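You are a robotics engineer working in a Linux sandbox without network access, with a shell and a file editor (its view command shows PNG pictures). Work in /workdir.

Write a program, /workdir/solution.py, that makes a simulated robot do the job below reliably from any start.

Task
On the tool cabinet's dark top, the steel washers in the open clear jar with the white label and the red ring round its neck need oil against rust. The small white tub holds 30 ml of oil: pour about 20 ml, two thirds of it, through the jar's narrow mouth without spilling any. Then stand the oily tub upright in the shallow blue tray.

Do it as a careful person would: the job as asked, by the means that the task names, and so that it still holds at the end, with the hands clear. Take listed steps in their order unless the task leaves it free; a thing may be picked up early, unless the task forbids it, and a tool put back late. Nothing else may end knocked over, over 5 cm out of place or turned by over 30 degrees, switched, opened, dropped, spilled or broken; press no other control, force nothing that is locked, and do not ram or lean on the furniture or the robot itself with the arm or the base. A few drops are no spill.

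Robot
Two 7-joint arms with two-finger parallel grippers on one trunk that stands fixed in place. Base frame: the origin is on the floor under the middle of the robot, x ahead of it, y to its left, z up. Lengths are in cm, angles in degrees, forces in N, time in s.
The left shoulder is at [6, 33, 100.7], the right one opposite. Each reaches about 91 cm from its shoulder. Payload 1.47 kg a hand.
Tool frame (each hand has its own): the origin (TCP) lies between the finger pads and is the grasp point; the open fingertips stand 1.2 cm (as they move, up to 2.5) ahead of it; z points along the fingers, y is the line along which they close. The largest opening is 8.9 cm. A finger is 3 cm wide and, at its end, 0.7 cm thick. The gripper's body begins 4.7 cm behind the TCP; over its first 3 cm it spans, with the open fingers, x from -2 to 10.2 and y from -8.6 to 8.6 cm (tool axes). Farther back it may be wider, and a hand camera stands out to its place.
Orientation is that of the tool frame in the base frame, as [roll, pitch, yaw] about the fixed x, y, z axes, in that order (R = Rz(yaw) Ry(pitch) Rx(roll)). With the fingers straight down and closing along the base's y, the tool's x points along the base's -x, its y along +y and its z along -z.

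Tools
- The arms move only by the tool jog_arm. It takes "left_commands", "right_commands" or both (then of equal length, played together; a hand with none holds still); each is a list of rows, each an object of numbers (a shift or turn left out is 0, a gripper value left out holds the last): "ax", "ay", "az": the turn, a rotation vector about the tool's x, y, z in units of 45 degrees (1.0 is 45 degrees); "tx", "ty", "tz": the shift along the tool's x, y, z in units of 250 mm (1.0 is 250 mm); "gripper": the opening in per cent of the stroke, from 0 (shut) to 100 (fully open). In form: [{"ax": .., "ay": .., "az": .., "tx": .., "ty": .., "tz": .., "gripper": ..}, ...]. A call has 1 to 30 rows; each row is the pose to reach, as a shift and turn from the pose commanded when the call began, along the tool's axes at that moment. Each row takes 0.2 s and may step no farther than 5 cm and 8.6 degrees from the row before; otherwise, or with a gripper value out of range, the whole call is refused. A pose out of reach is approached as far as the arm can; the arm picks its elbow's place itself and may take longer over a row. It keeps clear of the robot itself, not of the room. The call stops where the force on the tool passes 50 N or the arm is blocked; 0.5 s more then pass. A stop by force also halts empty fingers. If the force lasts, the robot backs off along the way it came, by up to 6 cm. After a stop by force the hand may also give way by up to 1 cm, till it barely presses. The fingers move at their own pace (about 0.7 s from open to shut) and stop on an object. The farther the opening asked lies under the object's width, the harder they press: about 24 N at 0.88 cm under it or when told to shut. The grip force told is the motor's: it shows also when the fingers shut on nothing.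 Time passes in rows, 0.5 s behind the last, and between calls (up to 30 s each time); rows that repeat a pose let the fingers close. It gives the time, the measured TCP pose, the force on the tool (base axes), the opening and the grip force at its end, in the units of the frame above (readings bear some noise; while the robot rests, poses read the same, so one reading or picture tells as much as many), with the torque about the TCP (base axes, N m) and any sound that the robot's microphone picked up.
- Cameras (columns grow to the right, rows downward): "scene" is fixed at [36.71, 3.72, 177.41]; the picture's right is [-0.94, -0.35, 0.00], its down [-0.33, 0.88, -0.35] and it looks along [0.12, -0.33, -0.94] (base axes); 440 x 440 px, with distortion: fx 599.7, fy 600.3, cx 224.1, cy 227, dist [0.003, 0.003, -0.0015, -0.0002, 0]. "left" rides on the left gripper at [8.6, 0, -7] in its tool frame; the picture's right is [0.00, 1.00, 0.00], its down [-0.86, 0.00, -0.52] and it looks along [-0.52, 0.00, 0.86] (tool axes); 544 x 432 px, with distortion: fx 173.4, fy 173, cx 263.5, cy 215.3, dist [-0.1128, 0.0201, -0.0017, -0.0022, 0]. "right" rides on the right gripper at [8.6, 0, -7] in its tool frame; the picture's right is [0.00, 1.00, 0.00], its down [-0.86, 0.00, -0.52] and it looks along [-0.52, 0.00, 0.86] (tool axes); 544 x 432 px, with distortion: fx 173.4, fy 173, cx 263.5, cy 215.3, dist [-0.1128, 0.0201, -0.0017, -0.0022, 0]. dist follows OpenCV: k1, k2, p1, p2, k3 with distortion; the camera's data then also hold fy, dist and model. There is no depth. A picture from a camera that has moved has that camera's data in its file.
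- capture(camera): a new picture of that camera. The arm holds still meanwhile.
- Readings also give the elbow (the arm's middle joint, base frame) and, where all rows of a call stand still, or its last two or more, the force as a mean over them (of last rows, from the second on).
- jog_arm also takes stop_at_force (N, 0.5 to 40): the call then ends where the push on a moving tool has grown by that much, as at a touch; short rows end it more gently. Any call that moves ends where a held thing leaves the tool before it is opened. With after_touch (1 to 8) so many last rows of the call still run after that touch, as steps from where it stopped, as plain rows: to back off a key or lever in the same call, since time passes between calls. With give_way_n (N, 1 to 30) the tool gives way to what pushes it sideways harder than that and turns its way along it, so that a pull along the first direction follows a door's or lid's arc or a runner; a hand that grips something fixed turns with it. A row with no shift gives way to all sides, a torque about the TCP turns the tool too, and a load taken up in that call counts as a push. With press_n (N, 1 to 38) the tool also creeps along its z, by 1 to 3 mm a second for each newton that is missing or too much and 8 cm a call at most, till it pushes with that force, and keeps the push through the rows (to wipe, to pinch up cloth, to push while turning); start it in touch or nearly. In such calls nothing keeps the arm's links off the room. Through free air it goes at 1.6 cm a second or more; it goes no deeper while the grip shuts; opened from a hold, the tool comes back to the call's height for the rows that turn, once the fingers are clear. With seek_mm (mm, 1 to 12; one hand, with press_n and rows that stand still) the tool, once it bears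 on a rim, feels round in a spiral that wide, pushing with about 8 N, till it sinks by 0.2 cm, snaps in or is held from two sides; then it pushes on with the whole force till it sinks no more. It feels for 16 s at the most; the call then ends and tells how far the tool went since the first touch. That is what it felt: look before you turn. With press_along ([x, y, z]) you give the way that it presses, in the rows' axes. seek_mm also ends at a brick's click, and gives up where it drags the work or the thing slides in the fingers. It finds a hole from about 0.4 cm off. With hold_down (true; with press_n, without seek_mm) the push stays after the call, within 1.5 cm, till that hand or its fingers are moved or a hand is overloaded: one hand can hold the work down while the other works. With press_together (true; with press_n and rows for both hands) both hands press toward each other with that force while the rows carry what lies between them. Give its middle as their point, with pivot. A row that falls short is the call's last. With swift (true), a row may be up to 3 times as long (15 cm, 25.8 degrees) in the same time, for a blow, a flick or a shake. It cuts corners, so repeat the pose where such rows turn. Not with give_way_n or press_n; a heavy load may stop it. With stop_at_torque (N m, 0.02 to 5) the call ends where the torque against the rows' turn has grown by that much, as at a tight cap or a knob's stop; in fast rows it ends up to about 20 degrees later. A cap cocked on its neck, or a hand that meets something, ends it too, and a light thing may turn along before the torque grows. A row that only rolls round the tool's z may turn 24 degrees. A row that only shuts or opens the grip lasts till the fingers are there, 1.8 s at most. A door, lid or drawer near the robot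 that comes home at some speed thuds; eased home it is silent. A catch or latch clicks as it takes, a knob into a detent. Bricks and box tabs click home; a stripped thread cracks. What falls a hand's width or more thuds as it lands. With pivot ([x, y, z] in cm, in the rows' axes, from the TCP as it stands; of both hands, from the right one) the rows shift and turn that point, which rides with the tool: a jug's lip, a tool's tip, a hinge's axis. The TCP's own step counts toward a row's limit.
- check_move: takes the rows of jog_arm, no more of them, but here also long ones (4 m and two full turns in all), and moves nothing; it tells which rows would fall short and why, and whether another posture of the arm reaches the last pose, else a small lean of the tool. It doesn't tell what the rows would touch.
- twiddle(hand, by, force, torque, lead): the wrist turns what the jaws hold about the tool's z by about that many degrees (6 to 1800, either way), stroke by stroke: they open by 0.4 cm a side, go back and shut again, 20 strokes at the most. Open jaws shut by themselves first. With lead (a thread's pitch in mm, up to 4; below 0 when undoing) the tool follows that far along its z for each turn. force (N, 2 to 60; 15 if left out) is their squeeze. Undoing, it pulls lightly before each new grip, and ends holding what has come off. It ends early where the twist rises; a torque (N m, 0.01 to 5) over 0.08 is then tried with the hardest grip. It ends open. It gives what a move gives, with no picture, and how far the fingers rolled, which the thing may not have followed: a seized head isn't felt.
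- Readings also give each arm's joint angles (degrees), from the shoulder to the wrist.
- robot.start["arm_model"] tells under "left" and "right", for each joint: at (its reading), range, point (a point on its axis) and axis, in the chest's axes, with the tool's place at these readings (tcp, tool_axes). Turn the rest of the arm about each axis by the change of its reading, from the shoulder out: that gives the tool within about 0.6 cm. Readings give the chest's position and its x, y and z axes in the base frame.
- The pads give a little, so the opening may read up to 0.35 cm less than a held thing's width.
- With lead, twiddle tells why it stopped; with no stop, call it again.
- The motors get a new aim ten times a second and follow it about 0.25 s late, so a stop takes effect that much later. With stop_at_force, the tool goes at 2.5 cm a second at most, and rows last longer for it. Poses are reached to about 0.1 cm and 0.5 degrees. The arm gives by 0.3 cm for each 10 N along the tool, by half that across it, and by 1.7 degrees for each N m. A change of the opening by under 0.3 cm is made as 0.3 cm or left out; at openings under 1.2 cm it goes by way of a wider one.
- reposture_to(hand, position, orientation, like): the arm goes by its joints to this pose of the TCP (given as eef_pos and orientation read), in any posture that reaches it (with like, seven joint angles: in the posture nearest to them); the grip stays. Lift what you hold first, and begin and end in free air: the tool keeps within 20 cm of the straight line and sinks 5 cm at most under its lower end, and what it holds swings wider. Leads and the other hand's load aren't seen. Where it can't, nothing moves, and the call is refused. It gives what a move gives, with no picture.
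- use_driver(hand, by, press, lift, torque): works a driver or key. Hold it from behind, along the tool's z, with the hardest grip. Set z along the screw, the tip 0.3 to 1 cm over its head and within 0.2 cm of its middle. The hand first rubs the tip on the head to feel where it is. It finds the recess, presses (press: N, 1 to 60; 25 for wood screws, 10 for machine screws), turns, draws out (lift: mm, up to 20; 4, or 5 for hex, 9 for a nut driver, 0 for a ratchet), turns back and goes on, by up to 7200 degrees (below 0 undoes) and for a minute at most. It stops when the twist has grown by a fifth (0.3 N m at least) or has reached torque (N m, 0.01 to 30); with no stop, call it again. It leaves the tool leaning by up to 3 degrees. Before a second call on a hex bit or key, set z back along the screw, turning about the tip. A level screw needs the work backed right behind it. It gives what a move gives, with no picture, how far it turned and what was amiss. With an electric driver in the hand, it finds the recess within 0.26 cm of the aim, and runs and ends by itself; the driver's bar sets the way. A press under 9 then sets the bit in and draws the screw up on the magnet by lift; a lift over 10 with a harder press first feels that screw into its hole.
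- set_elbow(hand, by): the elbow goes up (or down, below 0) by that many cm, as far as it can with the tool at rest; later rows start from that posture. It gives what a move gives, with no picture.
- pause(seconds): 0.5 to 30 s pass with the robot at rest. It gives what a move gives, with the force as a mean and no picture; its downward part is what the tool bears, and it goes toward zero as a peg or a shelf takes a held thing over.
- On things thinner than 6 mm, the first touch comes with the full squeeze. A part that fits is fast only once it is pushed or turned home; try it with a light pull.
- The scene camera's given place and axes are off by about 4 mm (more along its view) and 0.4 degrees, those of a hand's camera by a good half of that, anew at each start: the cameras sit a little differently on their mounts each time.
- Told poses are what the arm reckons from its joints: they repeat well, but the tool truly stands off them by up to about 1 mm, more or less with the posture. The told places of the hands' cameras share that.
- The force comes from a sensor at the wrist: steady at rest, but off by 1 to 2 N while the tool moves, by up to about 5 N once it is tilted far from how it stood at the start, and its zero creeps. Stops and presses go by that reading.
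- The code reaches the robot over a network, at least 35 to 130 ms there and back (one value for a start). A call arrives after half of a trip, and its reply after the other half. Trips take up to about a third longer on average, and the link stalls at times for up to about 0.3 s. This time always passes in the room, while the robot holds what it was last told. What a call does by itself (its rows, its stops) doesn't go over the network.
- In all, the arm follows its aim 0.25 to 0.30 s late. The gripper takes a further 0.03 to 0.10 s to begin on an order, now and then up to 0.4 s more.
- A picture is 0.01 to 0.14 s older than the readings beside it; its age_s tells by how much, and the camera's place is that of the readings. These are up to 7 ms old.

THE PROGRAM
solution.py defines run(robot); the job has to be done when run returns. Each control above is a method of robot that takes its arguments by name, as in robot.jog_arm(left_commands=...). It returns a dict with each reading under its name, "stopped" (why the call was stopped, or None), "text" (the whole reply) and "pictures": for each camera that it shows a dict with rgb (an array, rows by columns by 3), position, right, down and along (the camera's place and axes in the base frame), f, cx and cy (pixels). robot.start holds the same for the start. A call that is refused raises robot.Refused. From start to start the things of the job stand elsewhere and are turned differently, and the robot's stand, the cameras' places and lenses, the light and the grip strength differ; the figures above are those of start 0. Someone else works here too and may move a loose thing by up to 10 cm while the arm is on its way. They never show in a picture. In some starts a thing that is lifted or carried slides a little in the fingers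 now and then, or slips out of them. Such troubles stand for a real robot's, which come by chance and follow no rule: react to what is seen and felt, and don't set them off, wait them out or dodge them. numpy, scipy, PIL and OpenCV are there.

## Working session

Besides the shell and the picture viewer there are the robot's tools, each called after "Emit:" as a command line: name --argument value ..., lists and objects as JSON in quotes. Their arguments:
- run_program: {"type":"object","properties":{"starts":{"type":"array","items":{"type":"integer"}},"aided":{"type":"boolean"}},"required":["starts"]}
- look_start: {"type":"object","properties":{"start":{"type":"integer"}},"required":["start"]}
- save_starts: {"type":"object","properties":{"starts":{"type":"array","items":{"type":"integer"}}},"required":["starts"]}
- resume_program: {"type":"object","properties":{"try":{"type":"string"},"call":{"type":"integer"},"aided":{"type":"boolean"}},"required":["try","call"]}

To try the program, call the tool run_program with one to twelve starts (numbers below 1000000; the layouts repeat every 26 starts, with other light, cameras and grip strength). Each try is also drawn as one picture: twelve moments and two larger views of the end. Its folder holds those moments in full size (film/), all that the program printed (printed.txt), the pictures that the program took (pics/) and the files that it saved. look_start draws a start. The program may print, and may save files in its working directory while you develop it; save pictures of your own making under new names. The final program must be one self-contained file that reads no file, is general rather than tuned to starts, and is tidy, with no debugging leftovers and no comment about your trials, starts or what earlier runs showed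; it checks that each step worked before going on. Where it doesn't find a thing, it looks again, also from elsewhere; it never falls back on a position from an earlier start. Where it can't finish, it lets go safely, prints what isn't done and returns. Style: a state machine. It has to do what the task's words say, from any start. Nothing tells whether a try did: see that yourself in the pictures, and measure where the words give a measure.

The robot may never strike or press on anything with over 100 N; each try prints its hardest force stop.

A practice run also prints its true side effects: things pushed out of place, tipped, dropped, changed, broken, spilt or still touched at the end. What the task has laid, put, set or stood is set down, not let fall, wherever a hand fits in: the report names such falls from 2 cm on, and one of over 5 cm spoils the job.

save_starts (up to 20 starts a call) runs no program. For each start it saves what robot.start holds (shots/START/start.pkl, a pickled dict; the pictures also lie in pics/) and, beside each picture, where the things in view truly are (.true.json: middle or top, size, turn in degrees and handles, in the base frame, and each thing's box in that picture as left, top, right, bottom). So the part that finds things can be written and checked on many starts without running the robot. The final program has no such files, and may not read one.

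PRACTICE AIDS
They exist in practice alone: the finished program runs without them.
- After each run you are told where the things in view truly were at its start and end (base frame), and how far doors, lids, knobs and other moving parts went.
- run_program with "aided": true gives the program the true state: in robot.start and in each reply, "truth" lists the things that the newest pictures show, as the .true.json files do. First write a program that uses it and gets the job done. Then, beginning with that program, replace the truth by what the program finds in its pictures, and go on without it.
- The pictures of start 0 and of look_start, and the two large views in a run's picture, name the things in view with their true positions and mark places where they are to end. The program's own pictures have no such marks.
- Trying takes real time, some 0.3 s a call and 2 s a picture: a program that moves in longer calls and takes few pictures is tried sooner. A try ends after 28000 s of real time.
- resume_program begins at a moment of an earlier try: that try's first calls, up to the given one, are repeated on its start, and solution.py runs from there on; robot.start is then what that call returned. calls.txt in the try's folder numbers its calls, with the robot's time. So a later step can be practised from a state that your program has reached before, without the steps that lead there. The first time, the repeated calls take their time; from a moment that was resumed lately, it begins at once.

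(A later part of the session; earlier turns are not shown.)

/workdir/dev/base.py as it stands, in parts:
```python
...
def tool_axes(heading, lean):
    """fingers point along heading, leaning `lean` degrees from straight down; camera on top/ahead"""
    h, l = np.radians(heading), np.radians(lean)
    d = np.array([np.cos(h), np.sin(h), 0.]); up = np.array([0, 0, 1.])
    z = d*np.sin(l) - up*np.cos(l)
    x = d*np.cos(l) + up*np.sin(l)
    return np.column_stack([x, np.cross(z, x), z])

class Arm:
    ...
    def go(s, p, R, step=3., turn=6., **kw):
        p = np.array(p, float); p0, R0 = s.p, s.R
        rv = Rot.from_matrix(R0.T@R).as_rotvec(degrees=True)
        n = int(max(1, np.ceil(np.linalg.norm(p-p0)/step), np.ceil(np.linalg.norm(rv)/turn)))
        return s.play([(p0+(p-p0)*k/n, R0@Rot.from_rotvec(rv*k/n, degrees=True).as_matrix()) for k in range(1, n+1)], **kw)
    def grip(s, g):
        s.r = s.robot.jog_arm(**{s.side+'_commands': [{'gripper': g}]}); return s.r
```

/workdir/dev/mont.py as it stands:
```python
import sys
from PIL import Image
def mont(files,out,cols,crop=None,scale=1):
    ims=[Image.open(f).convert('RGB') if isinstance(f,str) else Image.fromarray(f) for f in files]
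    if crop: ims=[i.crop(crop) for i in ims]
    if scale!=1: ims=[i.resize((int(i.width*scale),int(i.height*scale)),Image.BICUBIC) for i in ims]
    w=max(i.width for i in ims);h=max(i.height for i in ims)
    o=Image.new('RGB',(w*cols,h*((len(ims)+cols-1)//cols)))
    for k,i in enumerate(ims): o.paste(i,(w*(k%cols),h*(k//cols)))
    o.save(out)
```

View /workdir/pics/a.png

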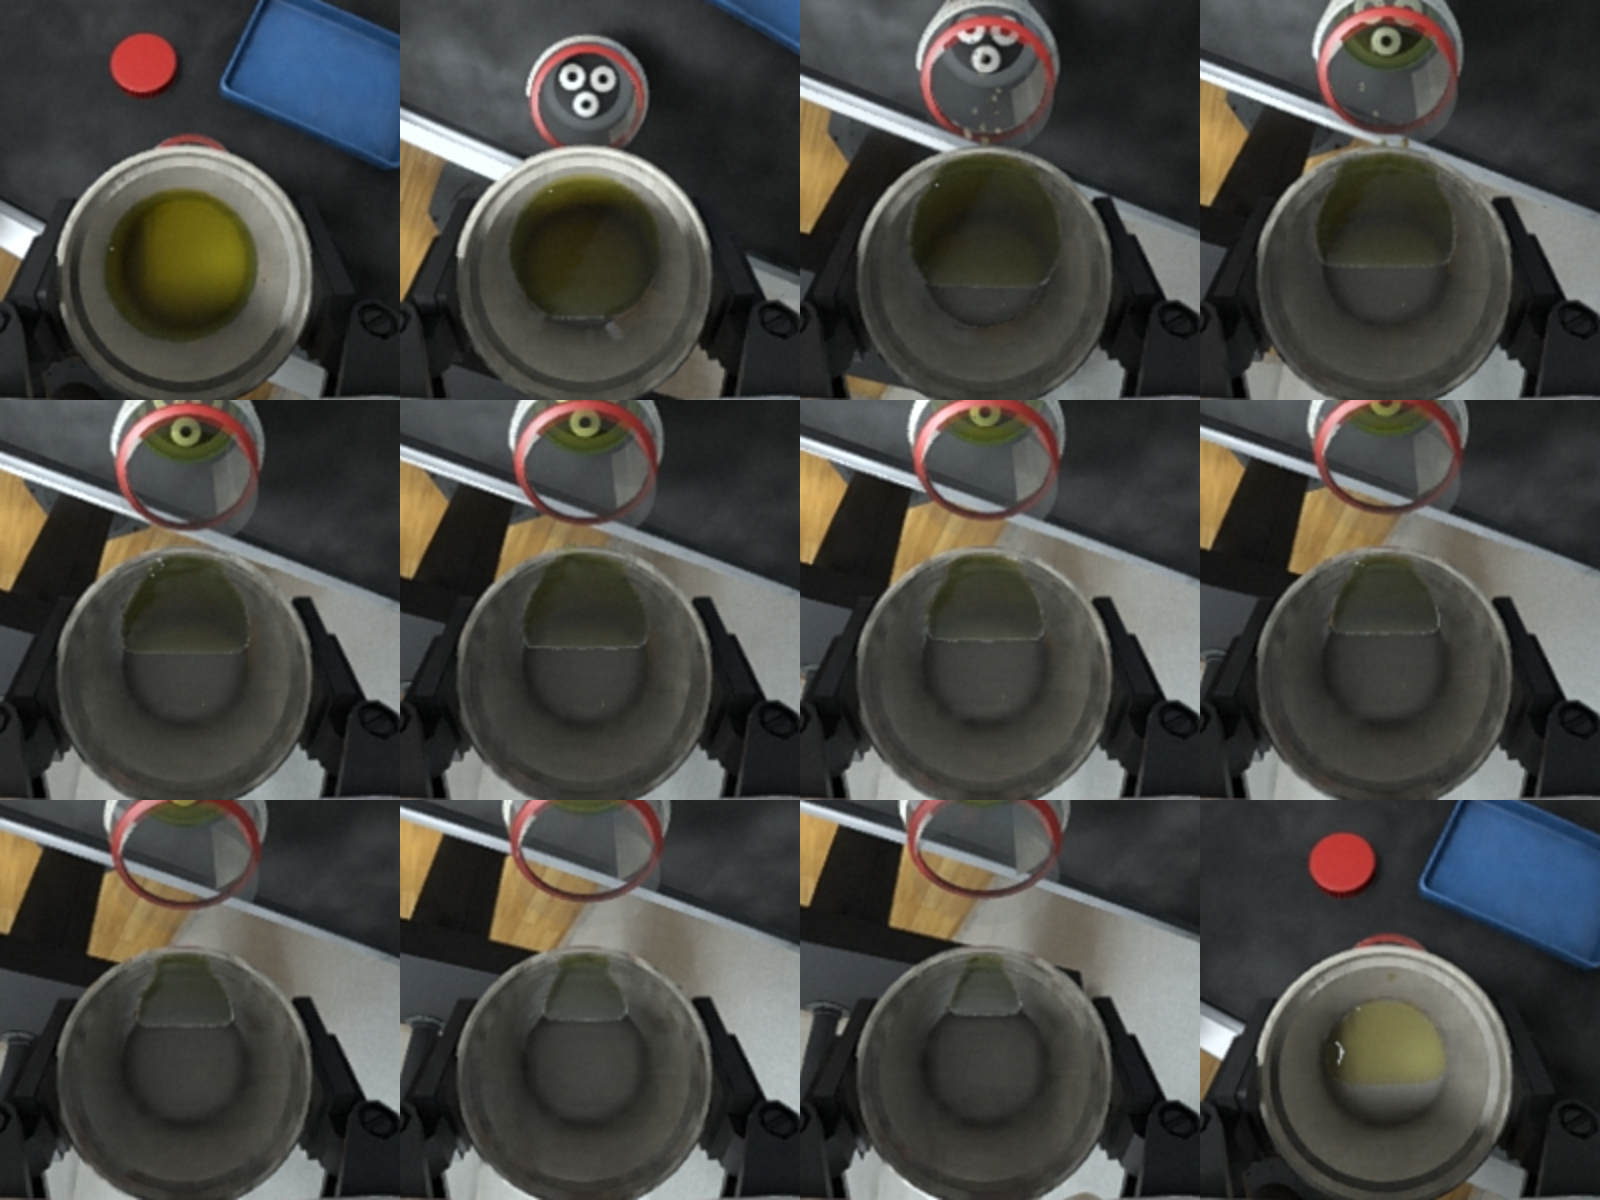

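View /workdir/pics/b.png

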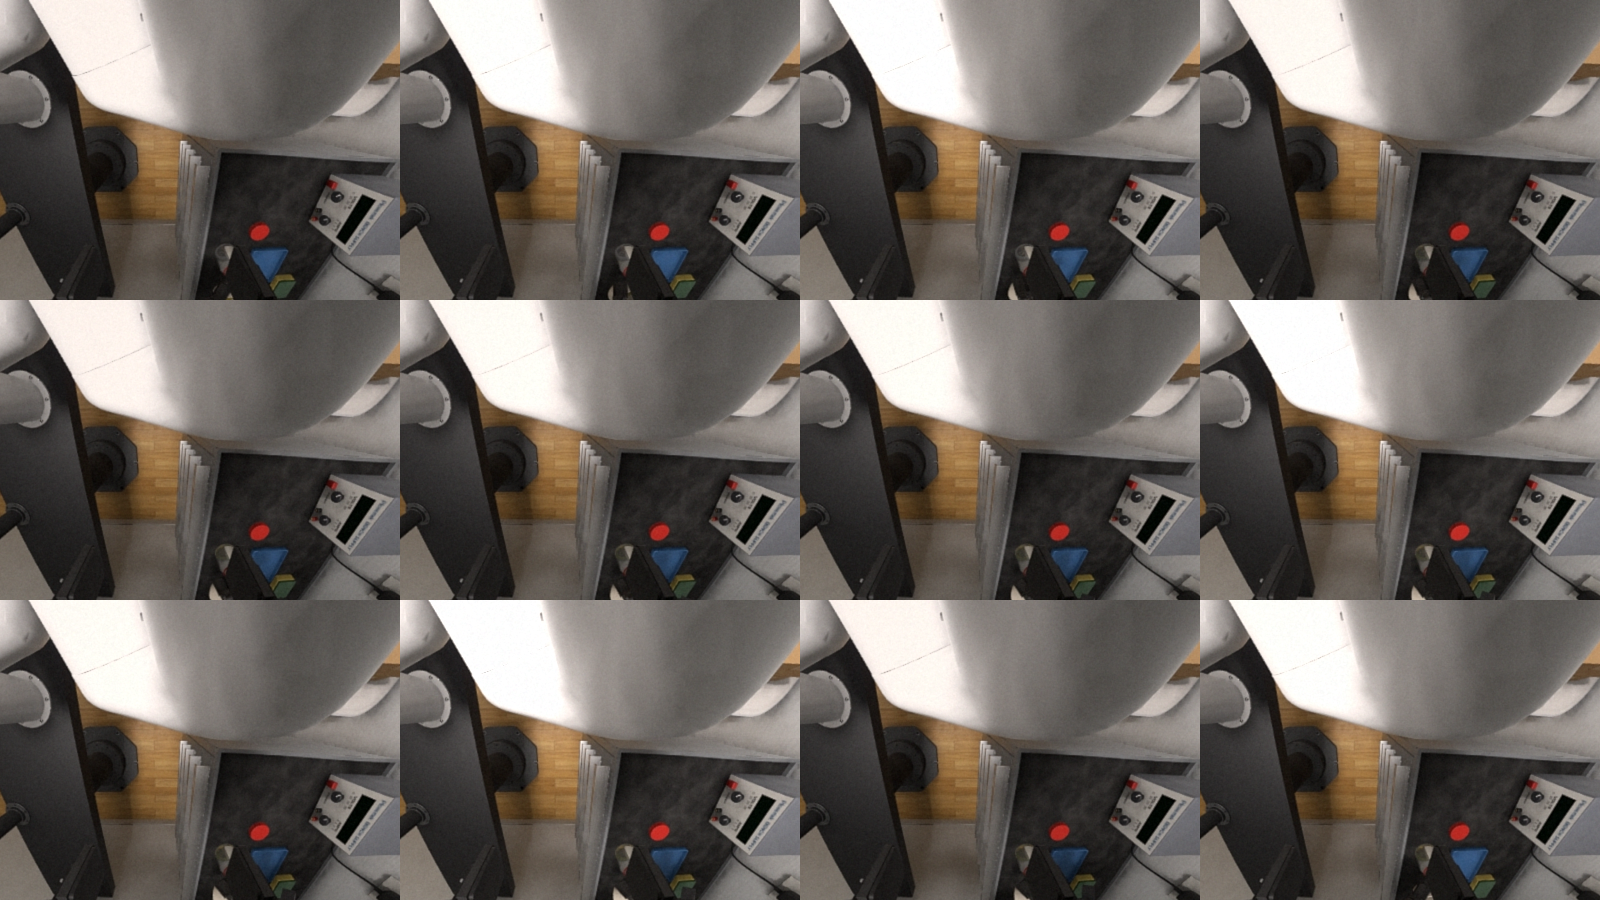

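```bash
cd /workdir; head -32 runs/004_start19/printed.txt | cut -c1-330; python3 -c "
import sys,pickle; sys.path.insert(0,'dev')
from mont import *
L=pickle.load(open('runs/004_start19/log.pkl','rb'))
g=lambda t,c:[r['pictures'][c]['rgb'] for r in L if r['tag']==t and r['cam']==c][0]
tags=['40','45','48','48+','51','54','57','60']
mont([g(t,'right') for t in tags],'pics/a.png',4,(215,135,315,255),4)
"
```

```text
time_s: 14.1
left_eef_pos: [39.99, 20.04, 114.96]
left_orientation: [-179.9, 0.0, 90.2]
left_force: [0.2, -0.2, 0.2]
left_ft_torque: [0.04, 0.02, 0.0]
left_finger_gap: 8.87
left_finger_force: 0.0
left_joint angles: [163.1, -86.7, -22.3, 95.5, -68.9, 156.1, -175.1]
left_elbow: [34.29, 39.5, 107.21]
left hand out of reach, approached as far as the arm can: row 1 (row 1: the arm would meet the robot's body; short by 0.8 cm and 6.0 degrees)
right_eef_pos: [44.99, -28.0, 111.99]
right_orientation: [-179.7, -20.0, 10.2]
right_force: [0.1, 0.4, 0.0]
right_ft_torque: [-0.06, 0.0, -0.03]
right_finger_gap: 8.87
right_finger_force: 0.1
right_joint angles: [-10.8, -33.0, 12.6, 127.6, 11.3, 65.3, -12.3]
right_elbow: [-5.31, -29.71, 128.12]
left joints allow a turn about the tool's z of: [0.0, -360.0]
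chest position: [-0.0, 0.0, 100.71]
chest axes: [[1.0, 0.0, 0.0], [0.0, 1.0, 0.0], [0.0, 0.0, 1.0]]
time_s: 14.9
left_eef_pos: [39.99, 20.04, 114.96]
left_orientation: [-179.9, 0.0, 90.2]
left_force: [0.0, -0.3, 0.2]
left_ft_torque: [0.05, 0.0, 0.0]
left_finger_gap: 8.87
left_finger_force: 0.1
left_joint angles: [163.1, -86.7, -22.3, 95.5, -68.9, 156.1, -175.1]
left_elbow: [34.29, 39.5, 107.21]
left hand out of reach, approached as far as the arm can: row 1 (row 1: the arm would meet the robot's body; short by 1.2 cm and 6.0 degrees)
right_eef_pos: [44.99, -28.0, 111.99]
```

View /workdir/pics/a.png

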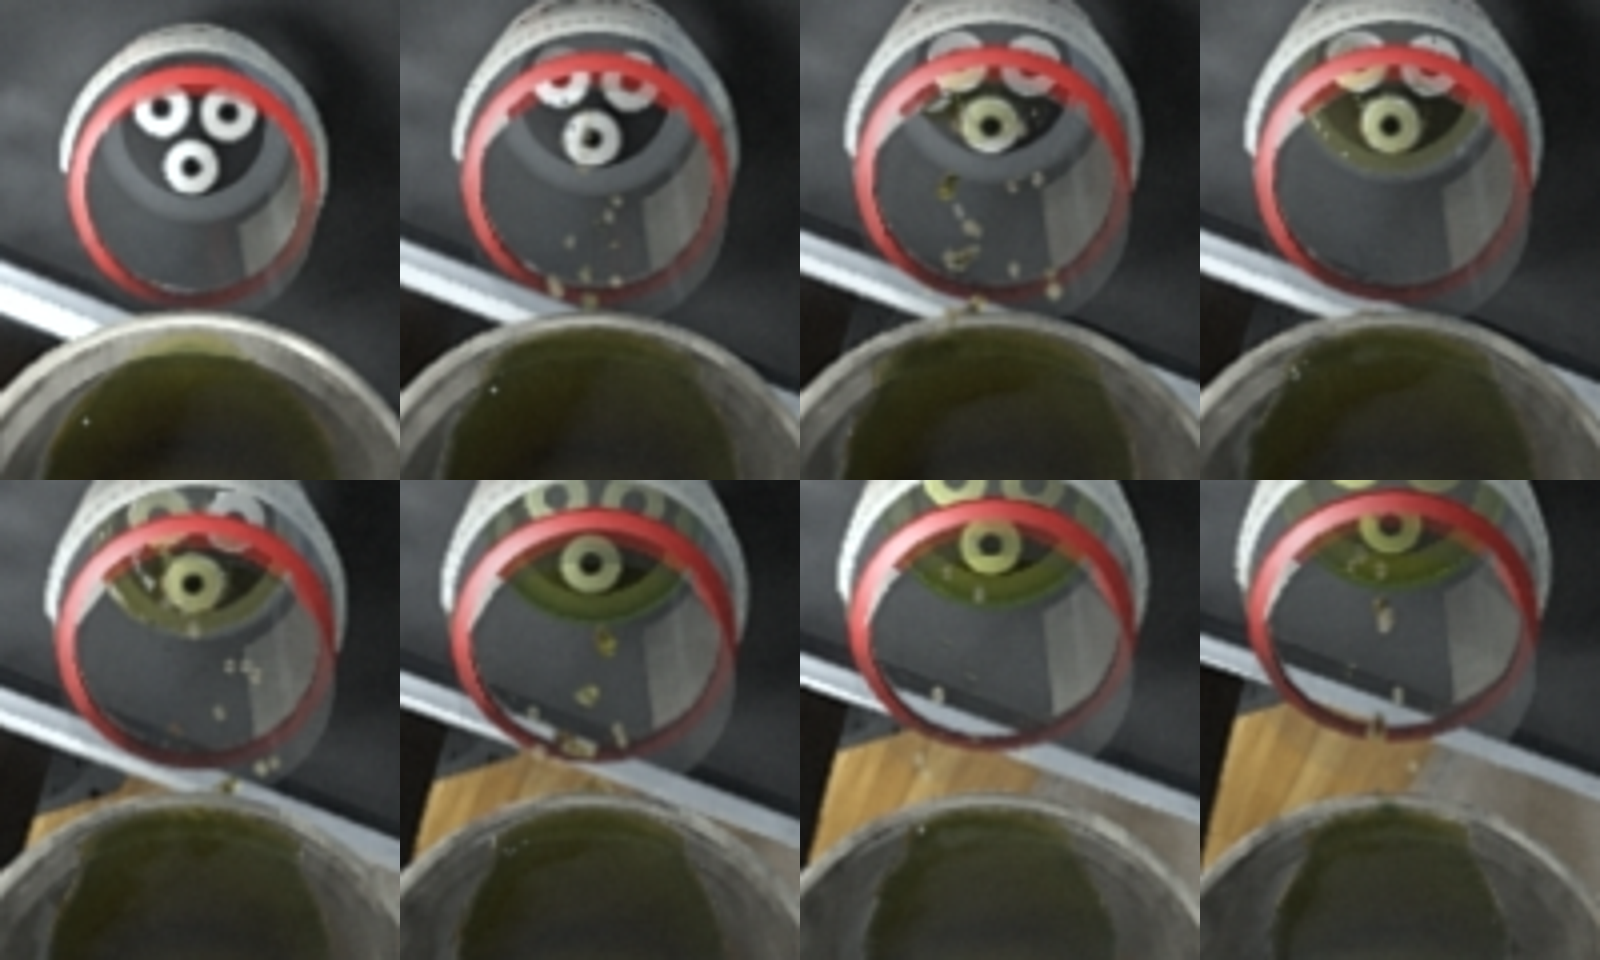

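```bash
cd /workdir; python3 -c "
import sys,pickle,numpy as np; sys.path.insert(0,'dev')
from mont import *
from PIL import Image
L=pickle.load(open('runs/004_start19/log.pkl','rb'))
g=lambda t,c:[r['pictures'][c]['rgb'] for r in L if r['tag']==t and r['cam']==c][0]
gm=lambda im:(255*(im/255.)**0.6).astype(np.uint8)
c=lambda im,b,s:np.array(Image.fromarray(gm(im)).crop(b).resize((s,s),Image.BICUBIC))
mont([c(g('end','right'),(0,170,160,330),500),c(g('end','scene'),(200,235,320,355),500),c(g('back30','right'),(200,120,340,260),500)],'pics/a.png',3)
"
```

```text
(no output)
```

View /workdir/pics/a.png

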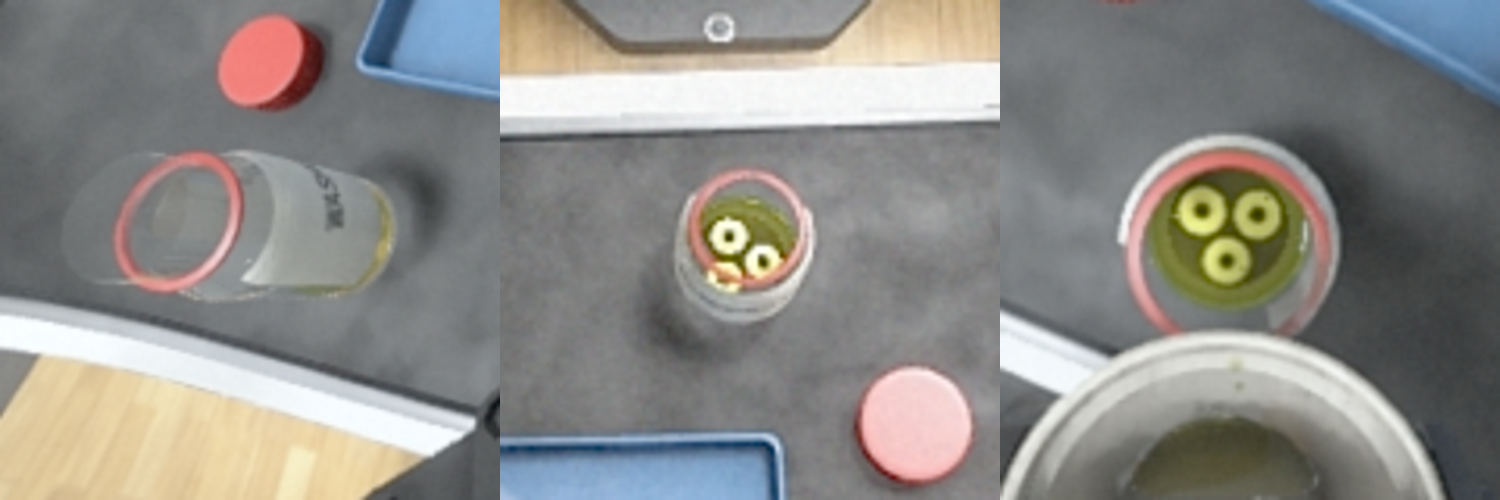

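```bash
cd /workdir; cat >> dev/base.py <<'E'

def under(heading, lean):
    return tool_axes(heading, lean)@np.diag([-1., -1, 1])

class Cam:
    def __init__(s, pic):
        s.rgb = pic['rgb']; s.p = np.array(pic['position'], float)
        A = np.column_stack([pic['right'], pic['down'], pic['along']]); u, _, v = np.linalg.svd(A); s.R = u@v
        s.K = np.array([[pic['f'], 0, pic['cx']], [0, pic.get('fy', pic['f']), pic['cy']], [0, 0, 1.]])
        s.d = np.array(pic.get('dist', np.zeros(5)), float)
    def px(s, P):
        q = (np.asarray(P, float)-s.p)@s.R
        x, y = q[..., 0]/q[..., 2], q[..., 1]/q[..., 2]
        k1, k2, p1, p2, k3 = s.d; r2 = x*x+y*y; g = 1+r2*(k1+r2*(k2+r2*k3))
        return np.stack([s.K[0,0]*(x*g+2*p1*x*y+p2*(r2+2*x*x))+s.K[0,2], s.K[1,1]*(y*g+p1*(r2+2*y*y)+2*p2*x*y)+s.K[1,2]], -1)
    def ray(s, uv):
        uv = np.asarray(uv, float)
        n = cv2.undistortPointsIter(uv.reshape(-1,1,2), s.K, s.d, None, None, (3, 40, 1e-9)).reshape(uv.shape)
        v = np.concatenate([n, np.ones(n.shape[:-1]+(1,))], -1)@s.R.T
        return v/np.linalg.norm(v, axis=-1, keepdims=True)
    def on(s, uv, z):
        v = s.ray(uv); return s.p+v*((z-s.p[2])/v[..., 2:3])
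    def at(s, P, img=None):
        uv = s.px(P).astype(np.float32)
        return cv2.remap(s.rgb if img is None else img, uv[..., 0], uv[..., 1], cv2.INTER_CUBIC)
E
cat dev/base.py > solution.py; cat >> solution.py <<'E'

def run(robot):
    T = {t['name']: t for t in robot.start['truth']}
    a = Arm(robot, 'right'); b = Arm(robot, 'left')
    tub = np.array(T['tub']['centre']); jar = np.array(T['washer jar']['centre'])
    log = []
    def shot(tag, *cams):
        for c in cams:
            r = robot.capture(camera=c); r['tag'] = tag; r['cam'] = c; r['ra'] = a.r; r['rb'] = b.r; log.append(r)
    def cam_to(arm, c, R):
        arm.go(np.array(c)-R@[8.6, 0, -7], R)
        print(arm.p, arm.r[arm.side+'_joint angles'], [l for l in arm.r['text'].split('\n') if 'reach' in l])
    def off(p, h, dist, z):
        return [p[0]-dist*np.cos(np.radians(h)), p[1]-dist*np.sin(np.radians(h)), z]
    b.go([35, 20, 118], b.R)
    cam_to(b, off(jar, -40, 14, 108), under(-40, 40))
    cam_to(b, off(jar, -40, 10, 98), under(-40, 55)); shot('jar98', 'left')
    cam_to(b, off(jar, -40, 10, 94.5), under(-40, 55)); shot('jar94', 'left')
    cam_to(b, off(jar, -40, 14, 90), under(-40, 55)); shot('jar90', 'left')
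    cam_to(b, off(jar, -40, 14, 108), under(-40, 40))
    b.go([40, 20, 118], b.R)
    a.go([42, -28, 115], tool_axes(90, 0))
    a.go([45, -28, 112], tool_axes(10, 20))
    R = tool_axes(10, 45)
    a.go(tub+[0,0,12]-R[:,2]*3, R)
    a.go(tub+[0,0,0.8]-R[:,2]*6, R)
    a.go(tub+[0,0,0.8], R, step=1); shot('pre', 'right')
    a.grip(65); shot('grip', 'right')
    a.go(a.p+[0,0,12], R, step=1); shot('lift', 'right')
    a.go([50, -15, 102], tool_axes(60, 45), step=1.5, turn=3); a.r = robot.pause(seconds=3); shot('show', 'right')
    p = a.p
    cam_to(b, off(p, -90, 24, 104), under(-90, 50))
    for z in (103.5, 101, 99):
        cam_to(b, off(p, -90, 19, z), under(-90, 60)); shot(f'tub{z}', 'left')
    cam_to(b, off(jar, -60, 24, 104), under(-60, 50))
    h = 25
    R = tool_axes(h, 45)
    d = np.array([np.cos(np.radians(h)), np.sin(np.radians(h)), 0]); up = np.array([0,0,1.])
    lip_tool = R.T@(d*3.4+up*1.5)
    def pose(th, dz):
        Rt = tool_axes(h, 45-th)
        lip = np.array([jar[0], jar[1], 94.3+dz])-d*0.5
        return lip-Rt@lip_tool, Rt
    a.go(*pose(0, 7), step=1.5, turn=3)
    cam_to(b, off(jar, -65, 19, 95), under(-65, 55))
    shot('over', 'right', 'left', 'scene')
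    for th, dz in [(15, 6), (30, 4.5), (38, 3.0)]:
        a.go(*pose(th, dz), turn=1); shot(f'{th}', 'right', 'left')
    for th in range(42, 59, 2):
        a.go(*pose(th, 2.3), turn=.5); shot(f'{th}', 'right', 'left')
    for k in range(3):
        a.r = robot.pause(seconds=2); shot(f'p{k}', 'right', 'left')
    for th, dz in [(45, 2.8), (30, 4.5), (0, 7)]:
        a.go(*pose(th, dz), turn=2); shot(f'back{th}', 'right', 'left')
    a.go(tub+[0,0,12], tool_axes(10,45), step=1.5); shot('end', 'right', 'left', 'scene')
    a.go(tub+[0,0,0.8], tool_axes(10,45), step=1.); a.grip(100)
    a.go(a.p-a.R[:,2]*6+[0,0,10], a.R)
    cam_to(b, off(jar, -60, 14, 90), under(-60, 55)); shot('jarend', 'left')
    pickle.dump(log, open('log.pkl', 'wb'))
E
```

```text
(no output)
```

Emit:
run_program --starts '[19]' --aided true

```text
start 19: the program ran to its end; ended at 109 s after 99 calls; force stops 0; side effects: spilled 1 ml, and the words allow no drop; picture: runs/005_start19/film.png
truly, at the start (base frame, cm): tub middle [59.9, -29.5, 87.2], turned -151.0 degrees; washer jar middle [58.1, -5.6, 89.6], turned 81.0 degrees; parts tray middle [71.7, -11.7, 85.9], turned -91.0 degrees
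truly, at the end (base frame, cm): tub middle [59.8, -29.4, 87.2], turned -146.0 degrees; washer jar middle [58.1, -5.6, 89.6], turned 81.0 degrees; parts tray middle [71.7, -11.7, 85.9], turned -91.0 degrees; jar lid middle [66.0, 2.0, 85.7], turned -90.0 degrees; spray bottle trigger middle [73.9, -30.5, 107.5], turned to -0.0 degrees (shut 0.0, open 20.0); top tool cabinet drawer middle [63.8, -10.0, 75.3], slid to 0.0 (shut 0.0, open 37.5); spray bottle middle [75.1, -34.0, 98.5], turned -70.0 degrees; supply amps knob middle [78.8, 8.9, 91.0], turned to -45.0 degrees (shut -45.0, open 45.0); supply volts knob middle [78.8, 15.1, 91.0], turned to -45.0 degrees (shut -45.0, open 45.0); supply power switch middle [79.7, 16.8, 87.5], turned to -14.0 degrees (shut -14.0, open 14.0); sponge middle [82.1, -22.0, 86.6]; bench power supply middle [86.9, 12.0, 92.3], turned -90.0 degrees; bench power supply cord middle [94.8, -4.0, 89.4]; bench power supply plug middle [97.5, -7.0, 103.0], turned -90.0 degrees; nail brush middle [57.0, 38.0, 75.7], turned 0.0 degrees
truly, parts that move: supply amps knob turns from -45 (shut) to 45 (open) degrees: -45 at the start, -45 to -45 on the way, -45 at the end; spray bottle trigger turns from 0 (shut) to 20 (open) degrees: -0 at the start, -0 to -0 on the way, -0 at the end; supply volts knob turns from -45 (shut) to 45 (open) degrees: -45 at the start, -45 to -45 on the way, -45 at the end; top tool cabinet drawer slides from 0 (shut) to 375 (open) mm: 0 at the start, 0 to 0 on the way, 0 at the end; supply power switch turns from -14 (shut) to 14 (open) degrees: -14 at the start, -14 to -14 on the way, -14 at the end; second tool cabinet drawer slides from 0 (shut) to 375 (open) mm: 0 at the start, 0 to 0 on the way, 0 at the end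; third tool cabinet drawer slides from 0 (shut) to 375 (open) mm: 0 at the start, 0 to 0 on the way, 0 at the end
[ 55.79  -3.84 108.2 ] [137.4, -8.9, -98.9, 113.5, -13.3, 25.6, -175.0] []
[ 58.79  -6.   101.02] [176.8, -18.7, -146.9, 110.7, -85.8, -3.5, -108.9] []
[58.61 -5.94 97.52] [169.9, -25.1, -137.3, 107.8, -111.5, 1.8, -87.8] []
[55.49 -3.48 93.01] [153.2, -31.0, -118.8, 116.6, -131.0, 10.7, -75.9] []
[ 55.93  -3.65 108.21] [134.4, -28.7, -88.3, 110.7, -48.5, 35.0, -152.3] []
STOP stopped in row 13 (right hand): the arm was blocked (forearm on something outside); the commanded pose is now the measured one
[ 49.46   1.01 109.67] [146.7, -105.5, -47.2, 117.7, -88.4, 87.9, -175.1] ['left hand out of reach, approached as far as the arm can: row 8 (row 8: joint 7 at its end (1 is at the shoulder); short by 1.1 cm and 2.0 degrees)']
[ 49.58   0.83 109.59] [149.6, -108.6, -44.6, 117.6, -91.0, 91.0, -175.3] ['left hand out of reach, approached as far as the arm can: row 1 (row 1: joint 7 at its end (1 is at the shoulder); short by 2.5 cm and 4.0 degrees)']
[ 49.66   0.75 109.5 ] [148.1, -107.1, -46.2, 117.5, -89.8, 88.9, -175.3] ['left hand out of reach, approached as far as the arm can: row 1 (row 1: joint 7 at its end (1 is at the shoulder); short by 2.7 cm and 4.0 degrees)']
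[ 49.62   0.66 109.54] [149.3, -108.1, -45.2, 117.4, -90.8, 90.1, -175.3] ['left hand out of reach, approached as far as the arm can: row 1 (row 1: joint 7 at its end (1 is at the shoulder); short by 2.8 cm and 4.0 degrees)']
[ 51.45   5.66 106.03] [131.4, -106.9, -56.1, 129.4, -96.0, 78.5, -165.1] []
[54.63  1.99 98.01] [127.1, -103.0, -76.0, 126.2, -98.6, 54.4, -172.7] []
[56.53 -2.74 93.04] [133.8, -92.7, -87.7, 120.4, -109.1, 40.5, -158.2] []
```

```bash
cd /workdir; python3 -c "
import sys,pickle,numpy as np; sys.path.insert(0,'dev')
from mont import *
from PIL import Image
L=pickle.load(open('runs/005_start19/log.pkl','rb'))
for r in L:
    if r['cam']=='right' and r['tag'] in ('pre','lift','show','over','42','58','end'): print(r['tag'],r['ra']['right_eef_pos'],r['ra']['right_orientation'],r['ra']['right_joint angles'],r['ra']['right_elbow'])
g=lambda t,c:[r['pictures'][c]['rgb'] for r in L if r['tag']==t and r['cam']==c][0]
gm=lambda im:(255*(im/255.)**0.7).astype(np.uint8)[::-1,::-1]
mont([gm(g(t,'left')) for t in ['jar98','jar94','jar90','over','50','jarend']],'pics/a.png',3)
"; sed -n 10,30p runs/005_start19/calls.txt
```

```text
pre [59.85, -29.44, 88.02] [179.9, -45.0, 10.3] [35.6, 11.4, -26.4, 127.5, 126.7, 4.8, -123.6] [15.78, -28.79, 128.51]
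lift [59.84, -29.49, 100.03] [179.9, -44.7, 10.2] [15.8, -7.9, -9.1, 140.4, 27.2, 3.0, -30.4] [7.29, -33.5, 130.4]
show [53.72, -20.51, 100.4] [179.6, -43.9, 41.7] [32.7, -17.2, -20.1, 142.4, 45.7, 20.1, -68.8] [3.7, -36.69, 130.1]
over [54.61, -7.28, 99.75] [-179.8, -44.9, 25.1] [1.2, -6.3, 27.1, 140.2, 1.6, 0.6, 2.6] [7.42, -30.63, 130.3]
42 [54.4, -7.28, 97.74] [-179.9, -2.6, 25.3] [3.6, 14.0, 27.2, 100.1, -7.2, 64.9, 7.6] [17.41, -29.9, 128.0]
58 [54.9, -7.09, 98.75] [179.9, 12.8, 25.0] [9.6, 29.8, 25.7, 74.3, -10.6, 91.3, 9.7] [24.0, -27.6, 123.81]
end [60.0, -29.5, 99.26] [-180.0, -44.9, 9.8] [19.7, -6.8, -12.4, 140.6, 29.7, 1.4, -32.4] [7.89, -33.48, 130.42]
10 14.9 s jog_arm
11 18.5 s jog_arm
12 22.0 s jog_arm
13 23.9 s jog_arm
14 25.4 s jog_arm
15 27.3 s jog_arm
16 27.4 s capture
17 28.6 s jog_arm
18 28.8 s capture
19 31.8 s jog_arm
20 31.9 s capture
21 36.4 s jog_arm
22 40.0 s pause
23 40.1 s capture
24 43.3 s jog_arm
25 44.1 s jog_arm
26 44.2 s capture
27 45.1 s jog_arm
28 45.2 s capture
29 46.1 s jog_arm
30 46.2 s capture
```

View /workdir/pics/a.png

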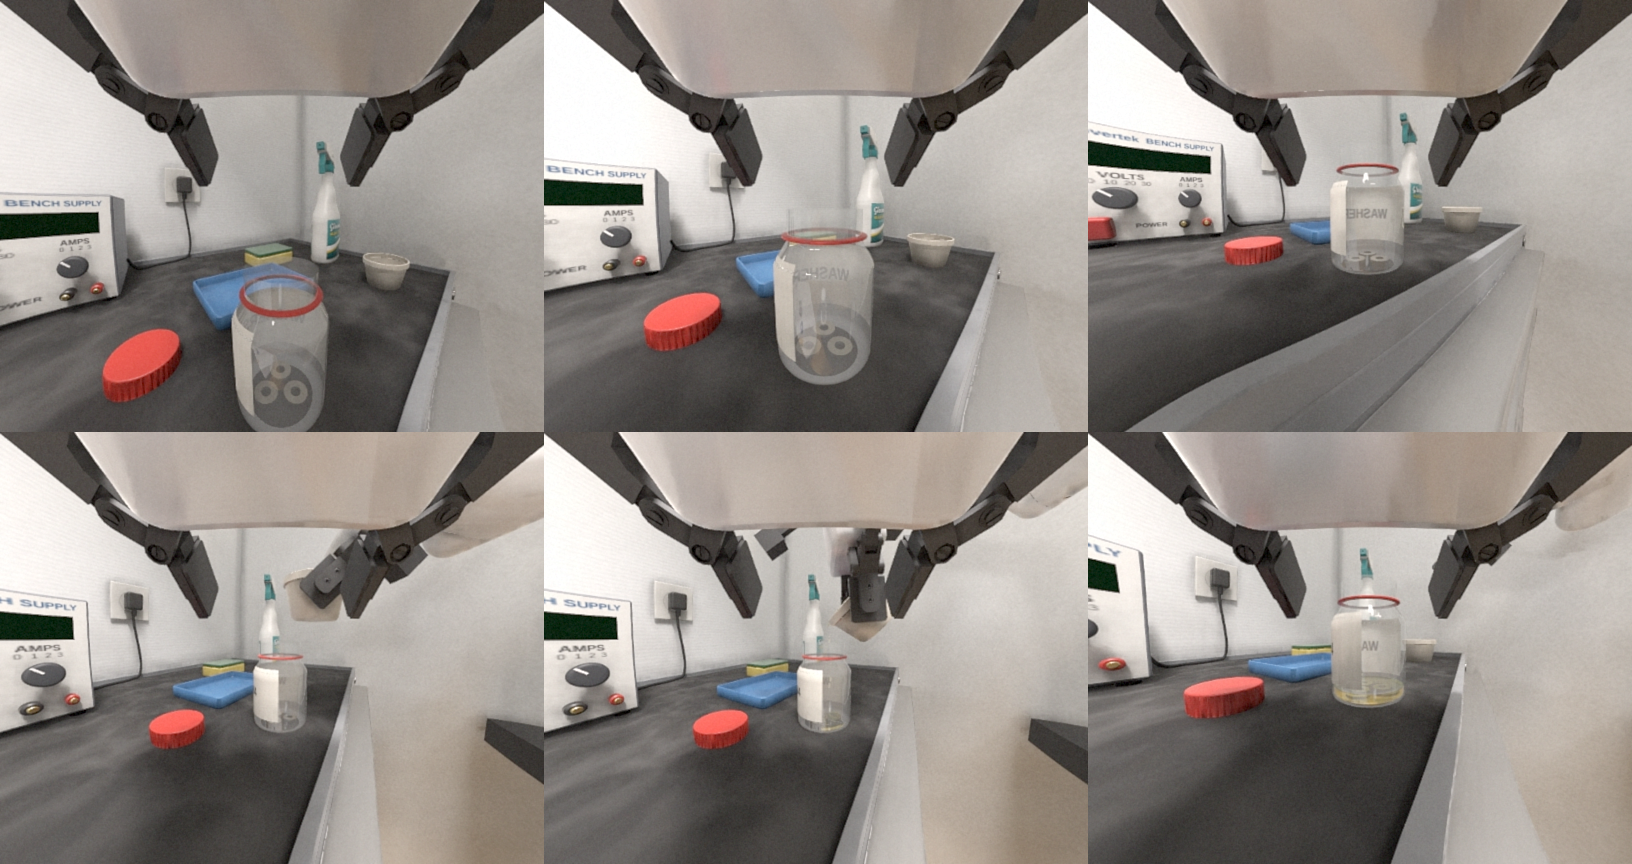

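```bash
cd /workdir; cat > dev/rect.py <<'E'
import sys; sys.path.insert(0,'/workdir/dev')
from base import *
from mont import mont
def side(pic, c, x0,x1,z0,z1, s=60, grid=True, gam=.8, n=None):
    cam=Cam(pic); c=np.array(c,float)
    v=c[:2]-cam.p[:2]; v/=np.linalg.norm(v); e=np.array([v[1],-v[0],0]) if n is None else np.array(n)
    X,Z=np.meshgrid(np.arange(x0,x1,1/s),np.arange(z1,z0,-1/s))
    P=np.array([c[0],c[1],0])+X[...,None]*e+Z[...,None]*np.array([0,0,1.])
    im=(255*(cam.at(P)/255.)**gam).astype(np.uint8).copy()
    if grid:
        for x in range(int(np.ceil(x0)),int(x1)+1):
            for z in range(int(np.ceil(z0)),int(z1)+1):
                cv2.circle(im,(int((x-x0)*s),int((z1-z)*s)),1,(0,0,255),-1)
            cv2.putText(im,str(x),(int((x-x0)*s)-4,12),0,.4,(0,0,255))
        for z in range(int(np.ceil(z0)),int(z1)+1): cv2.putText(im,str(z),(0,int((z1-z)*s)+4),0,.4,(0,0,255))
    return im
def top(pic,x0,x1,y0,y1,z,s=8,gam=.8,grid=10):
    cam=Cam(pic)
    Y,X=np.meshgrid(np.arange(y1,y0,-1/s),np.arange(x1,x0,-1/s))
    im=(255*(cam.at(np.dstack([X,Y,np.full_like(X,z)]))/255.)**gam).astype(np.uint8).copy()
    if grid:
        for x in range(int(np.ceil(x0/grid)*grid),int(x1)+1,grid):
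            cv2.putText(im,str(x),(0,int((x1-x)*s)+4),0,.4,(255,0,255))
            for y in range(int(np.ceil(y0/grid)*grid),int(y1)+1,grid):
                cv2.circle(im,(int((y1-y)*s),int((x1-x)*s)),1,(255,0,255),-1); cv2.putText(im,str(y),(int((y1-y)*s)-8,12),0,.4,(255,0,255))
    return im
E
python3 -c "
import sys; sys.path.insert(0,'dev')
from rect import *
L=pickle.load(open('runs/005_start19/log.pkl','rb'))
g=lambda t,c:[r['pictures'][c] for r in L if r['tag']==t and r['cam']==c][0]
jar=[58.1,-5.6]
print([g(t,'left')['position'] for t in ['jar94','jar90','over']])
mont([side(g(t,'left'),jar,-4,4,83,96,50) for t in ['jar94','jar90','jarend']],'pics/a.png',3)
mont([side(g(t,'left'),jar,-8,3,90,102,36) for t in ['42','46','48','50','52','54','56','58']],'pics/b.png',4)
"
```

```text
[array([50.45,  0.82, 94.56]), array([47.35,  3.37, 90.1 ]), array([50.19, 11.62, 95.05])]
```

View /workdir/pics/a.png

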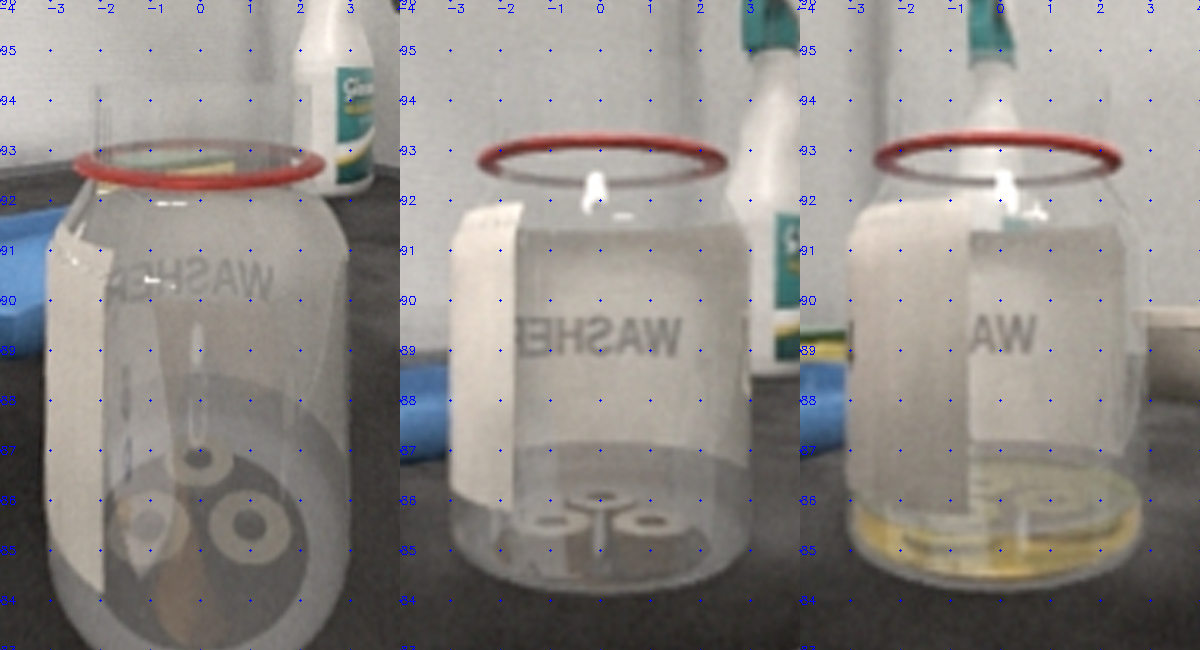

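View /workdir/pics/b.png

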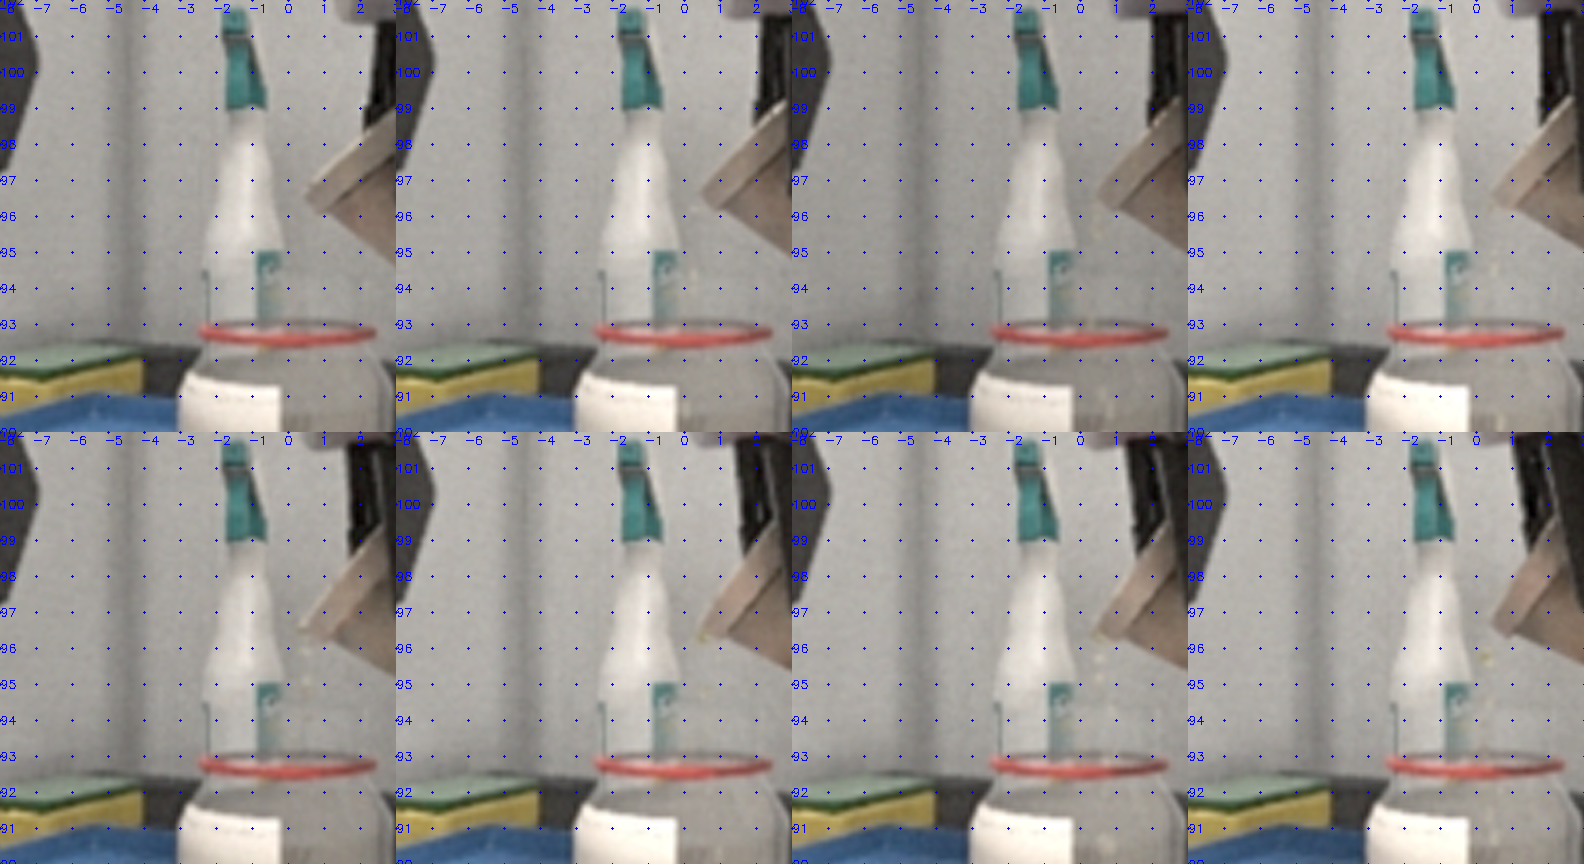

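```bash
cd /workdir; python3 -c "
import sys; sys.path.insert(0,'dev')
from rect import *
L=pickle.load(open('runs/005_start19/log.pkl','rb'))
g=lambda t,c:[r['pictures'][c] for r in L if r['tag']==t and r['cam']==c][0]
jar=[58.1,-5.6]
tags=['38','42','44','46','48','50','52','54','56','58','p0','p2']
ims=[side(g(t,'left'),jar,-3.5,6.5,82,101,26,grid=False,gam=1).astype(float) for t in tags]
ims=[i/i[:200,:60].mean((0,1))*170 for i in ims]
med=np.median(ims[:6],0)
mont([np.clip(128+4*(i-med),0,255).astype(np.uint8) for i in ims],'pics/a.png',6)
"
```

```text
(no output)
```

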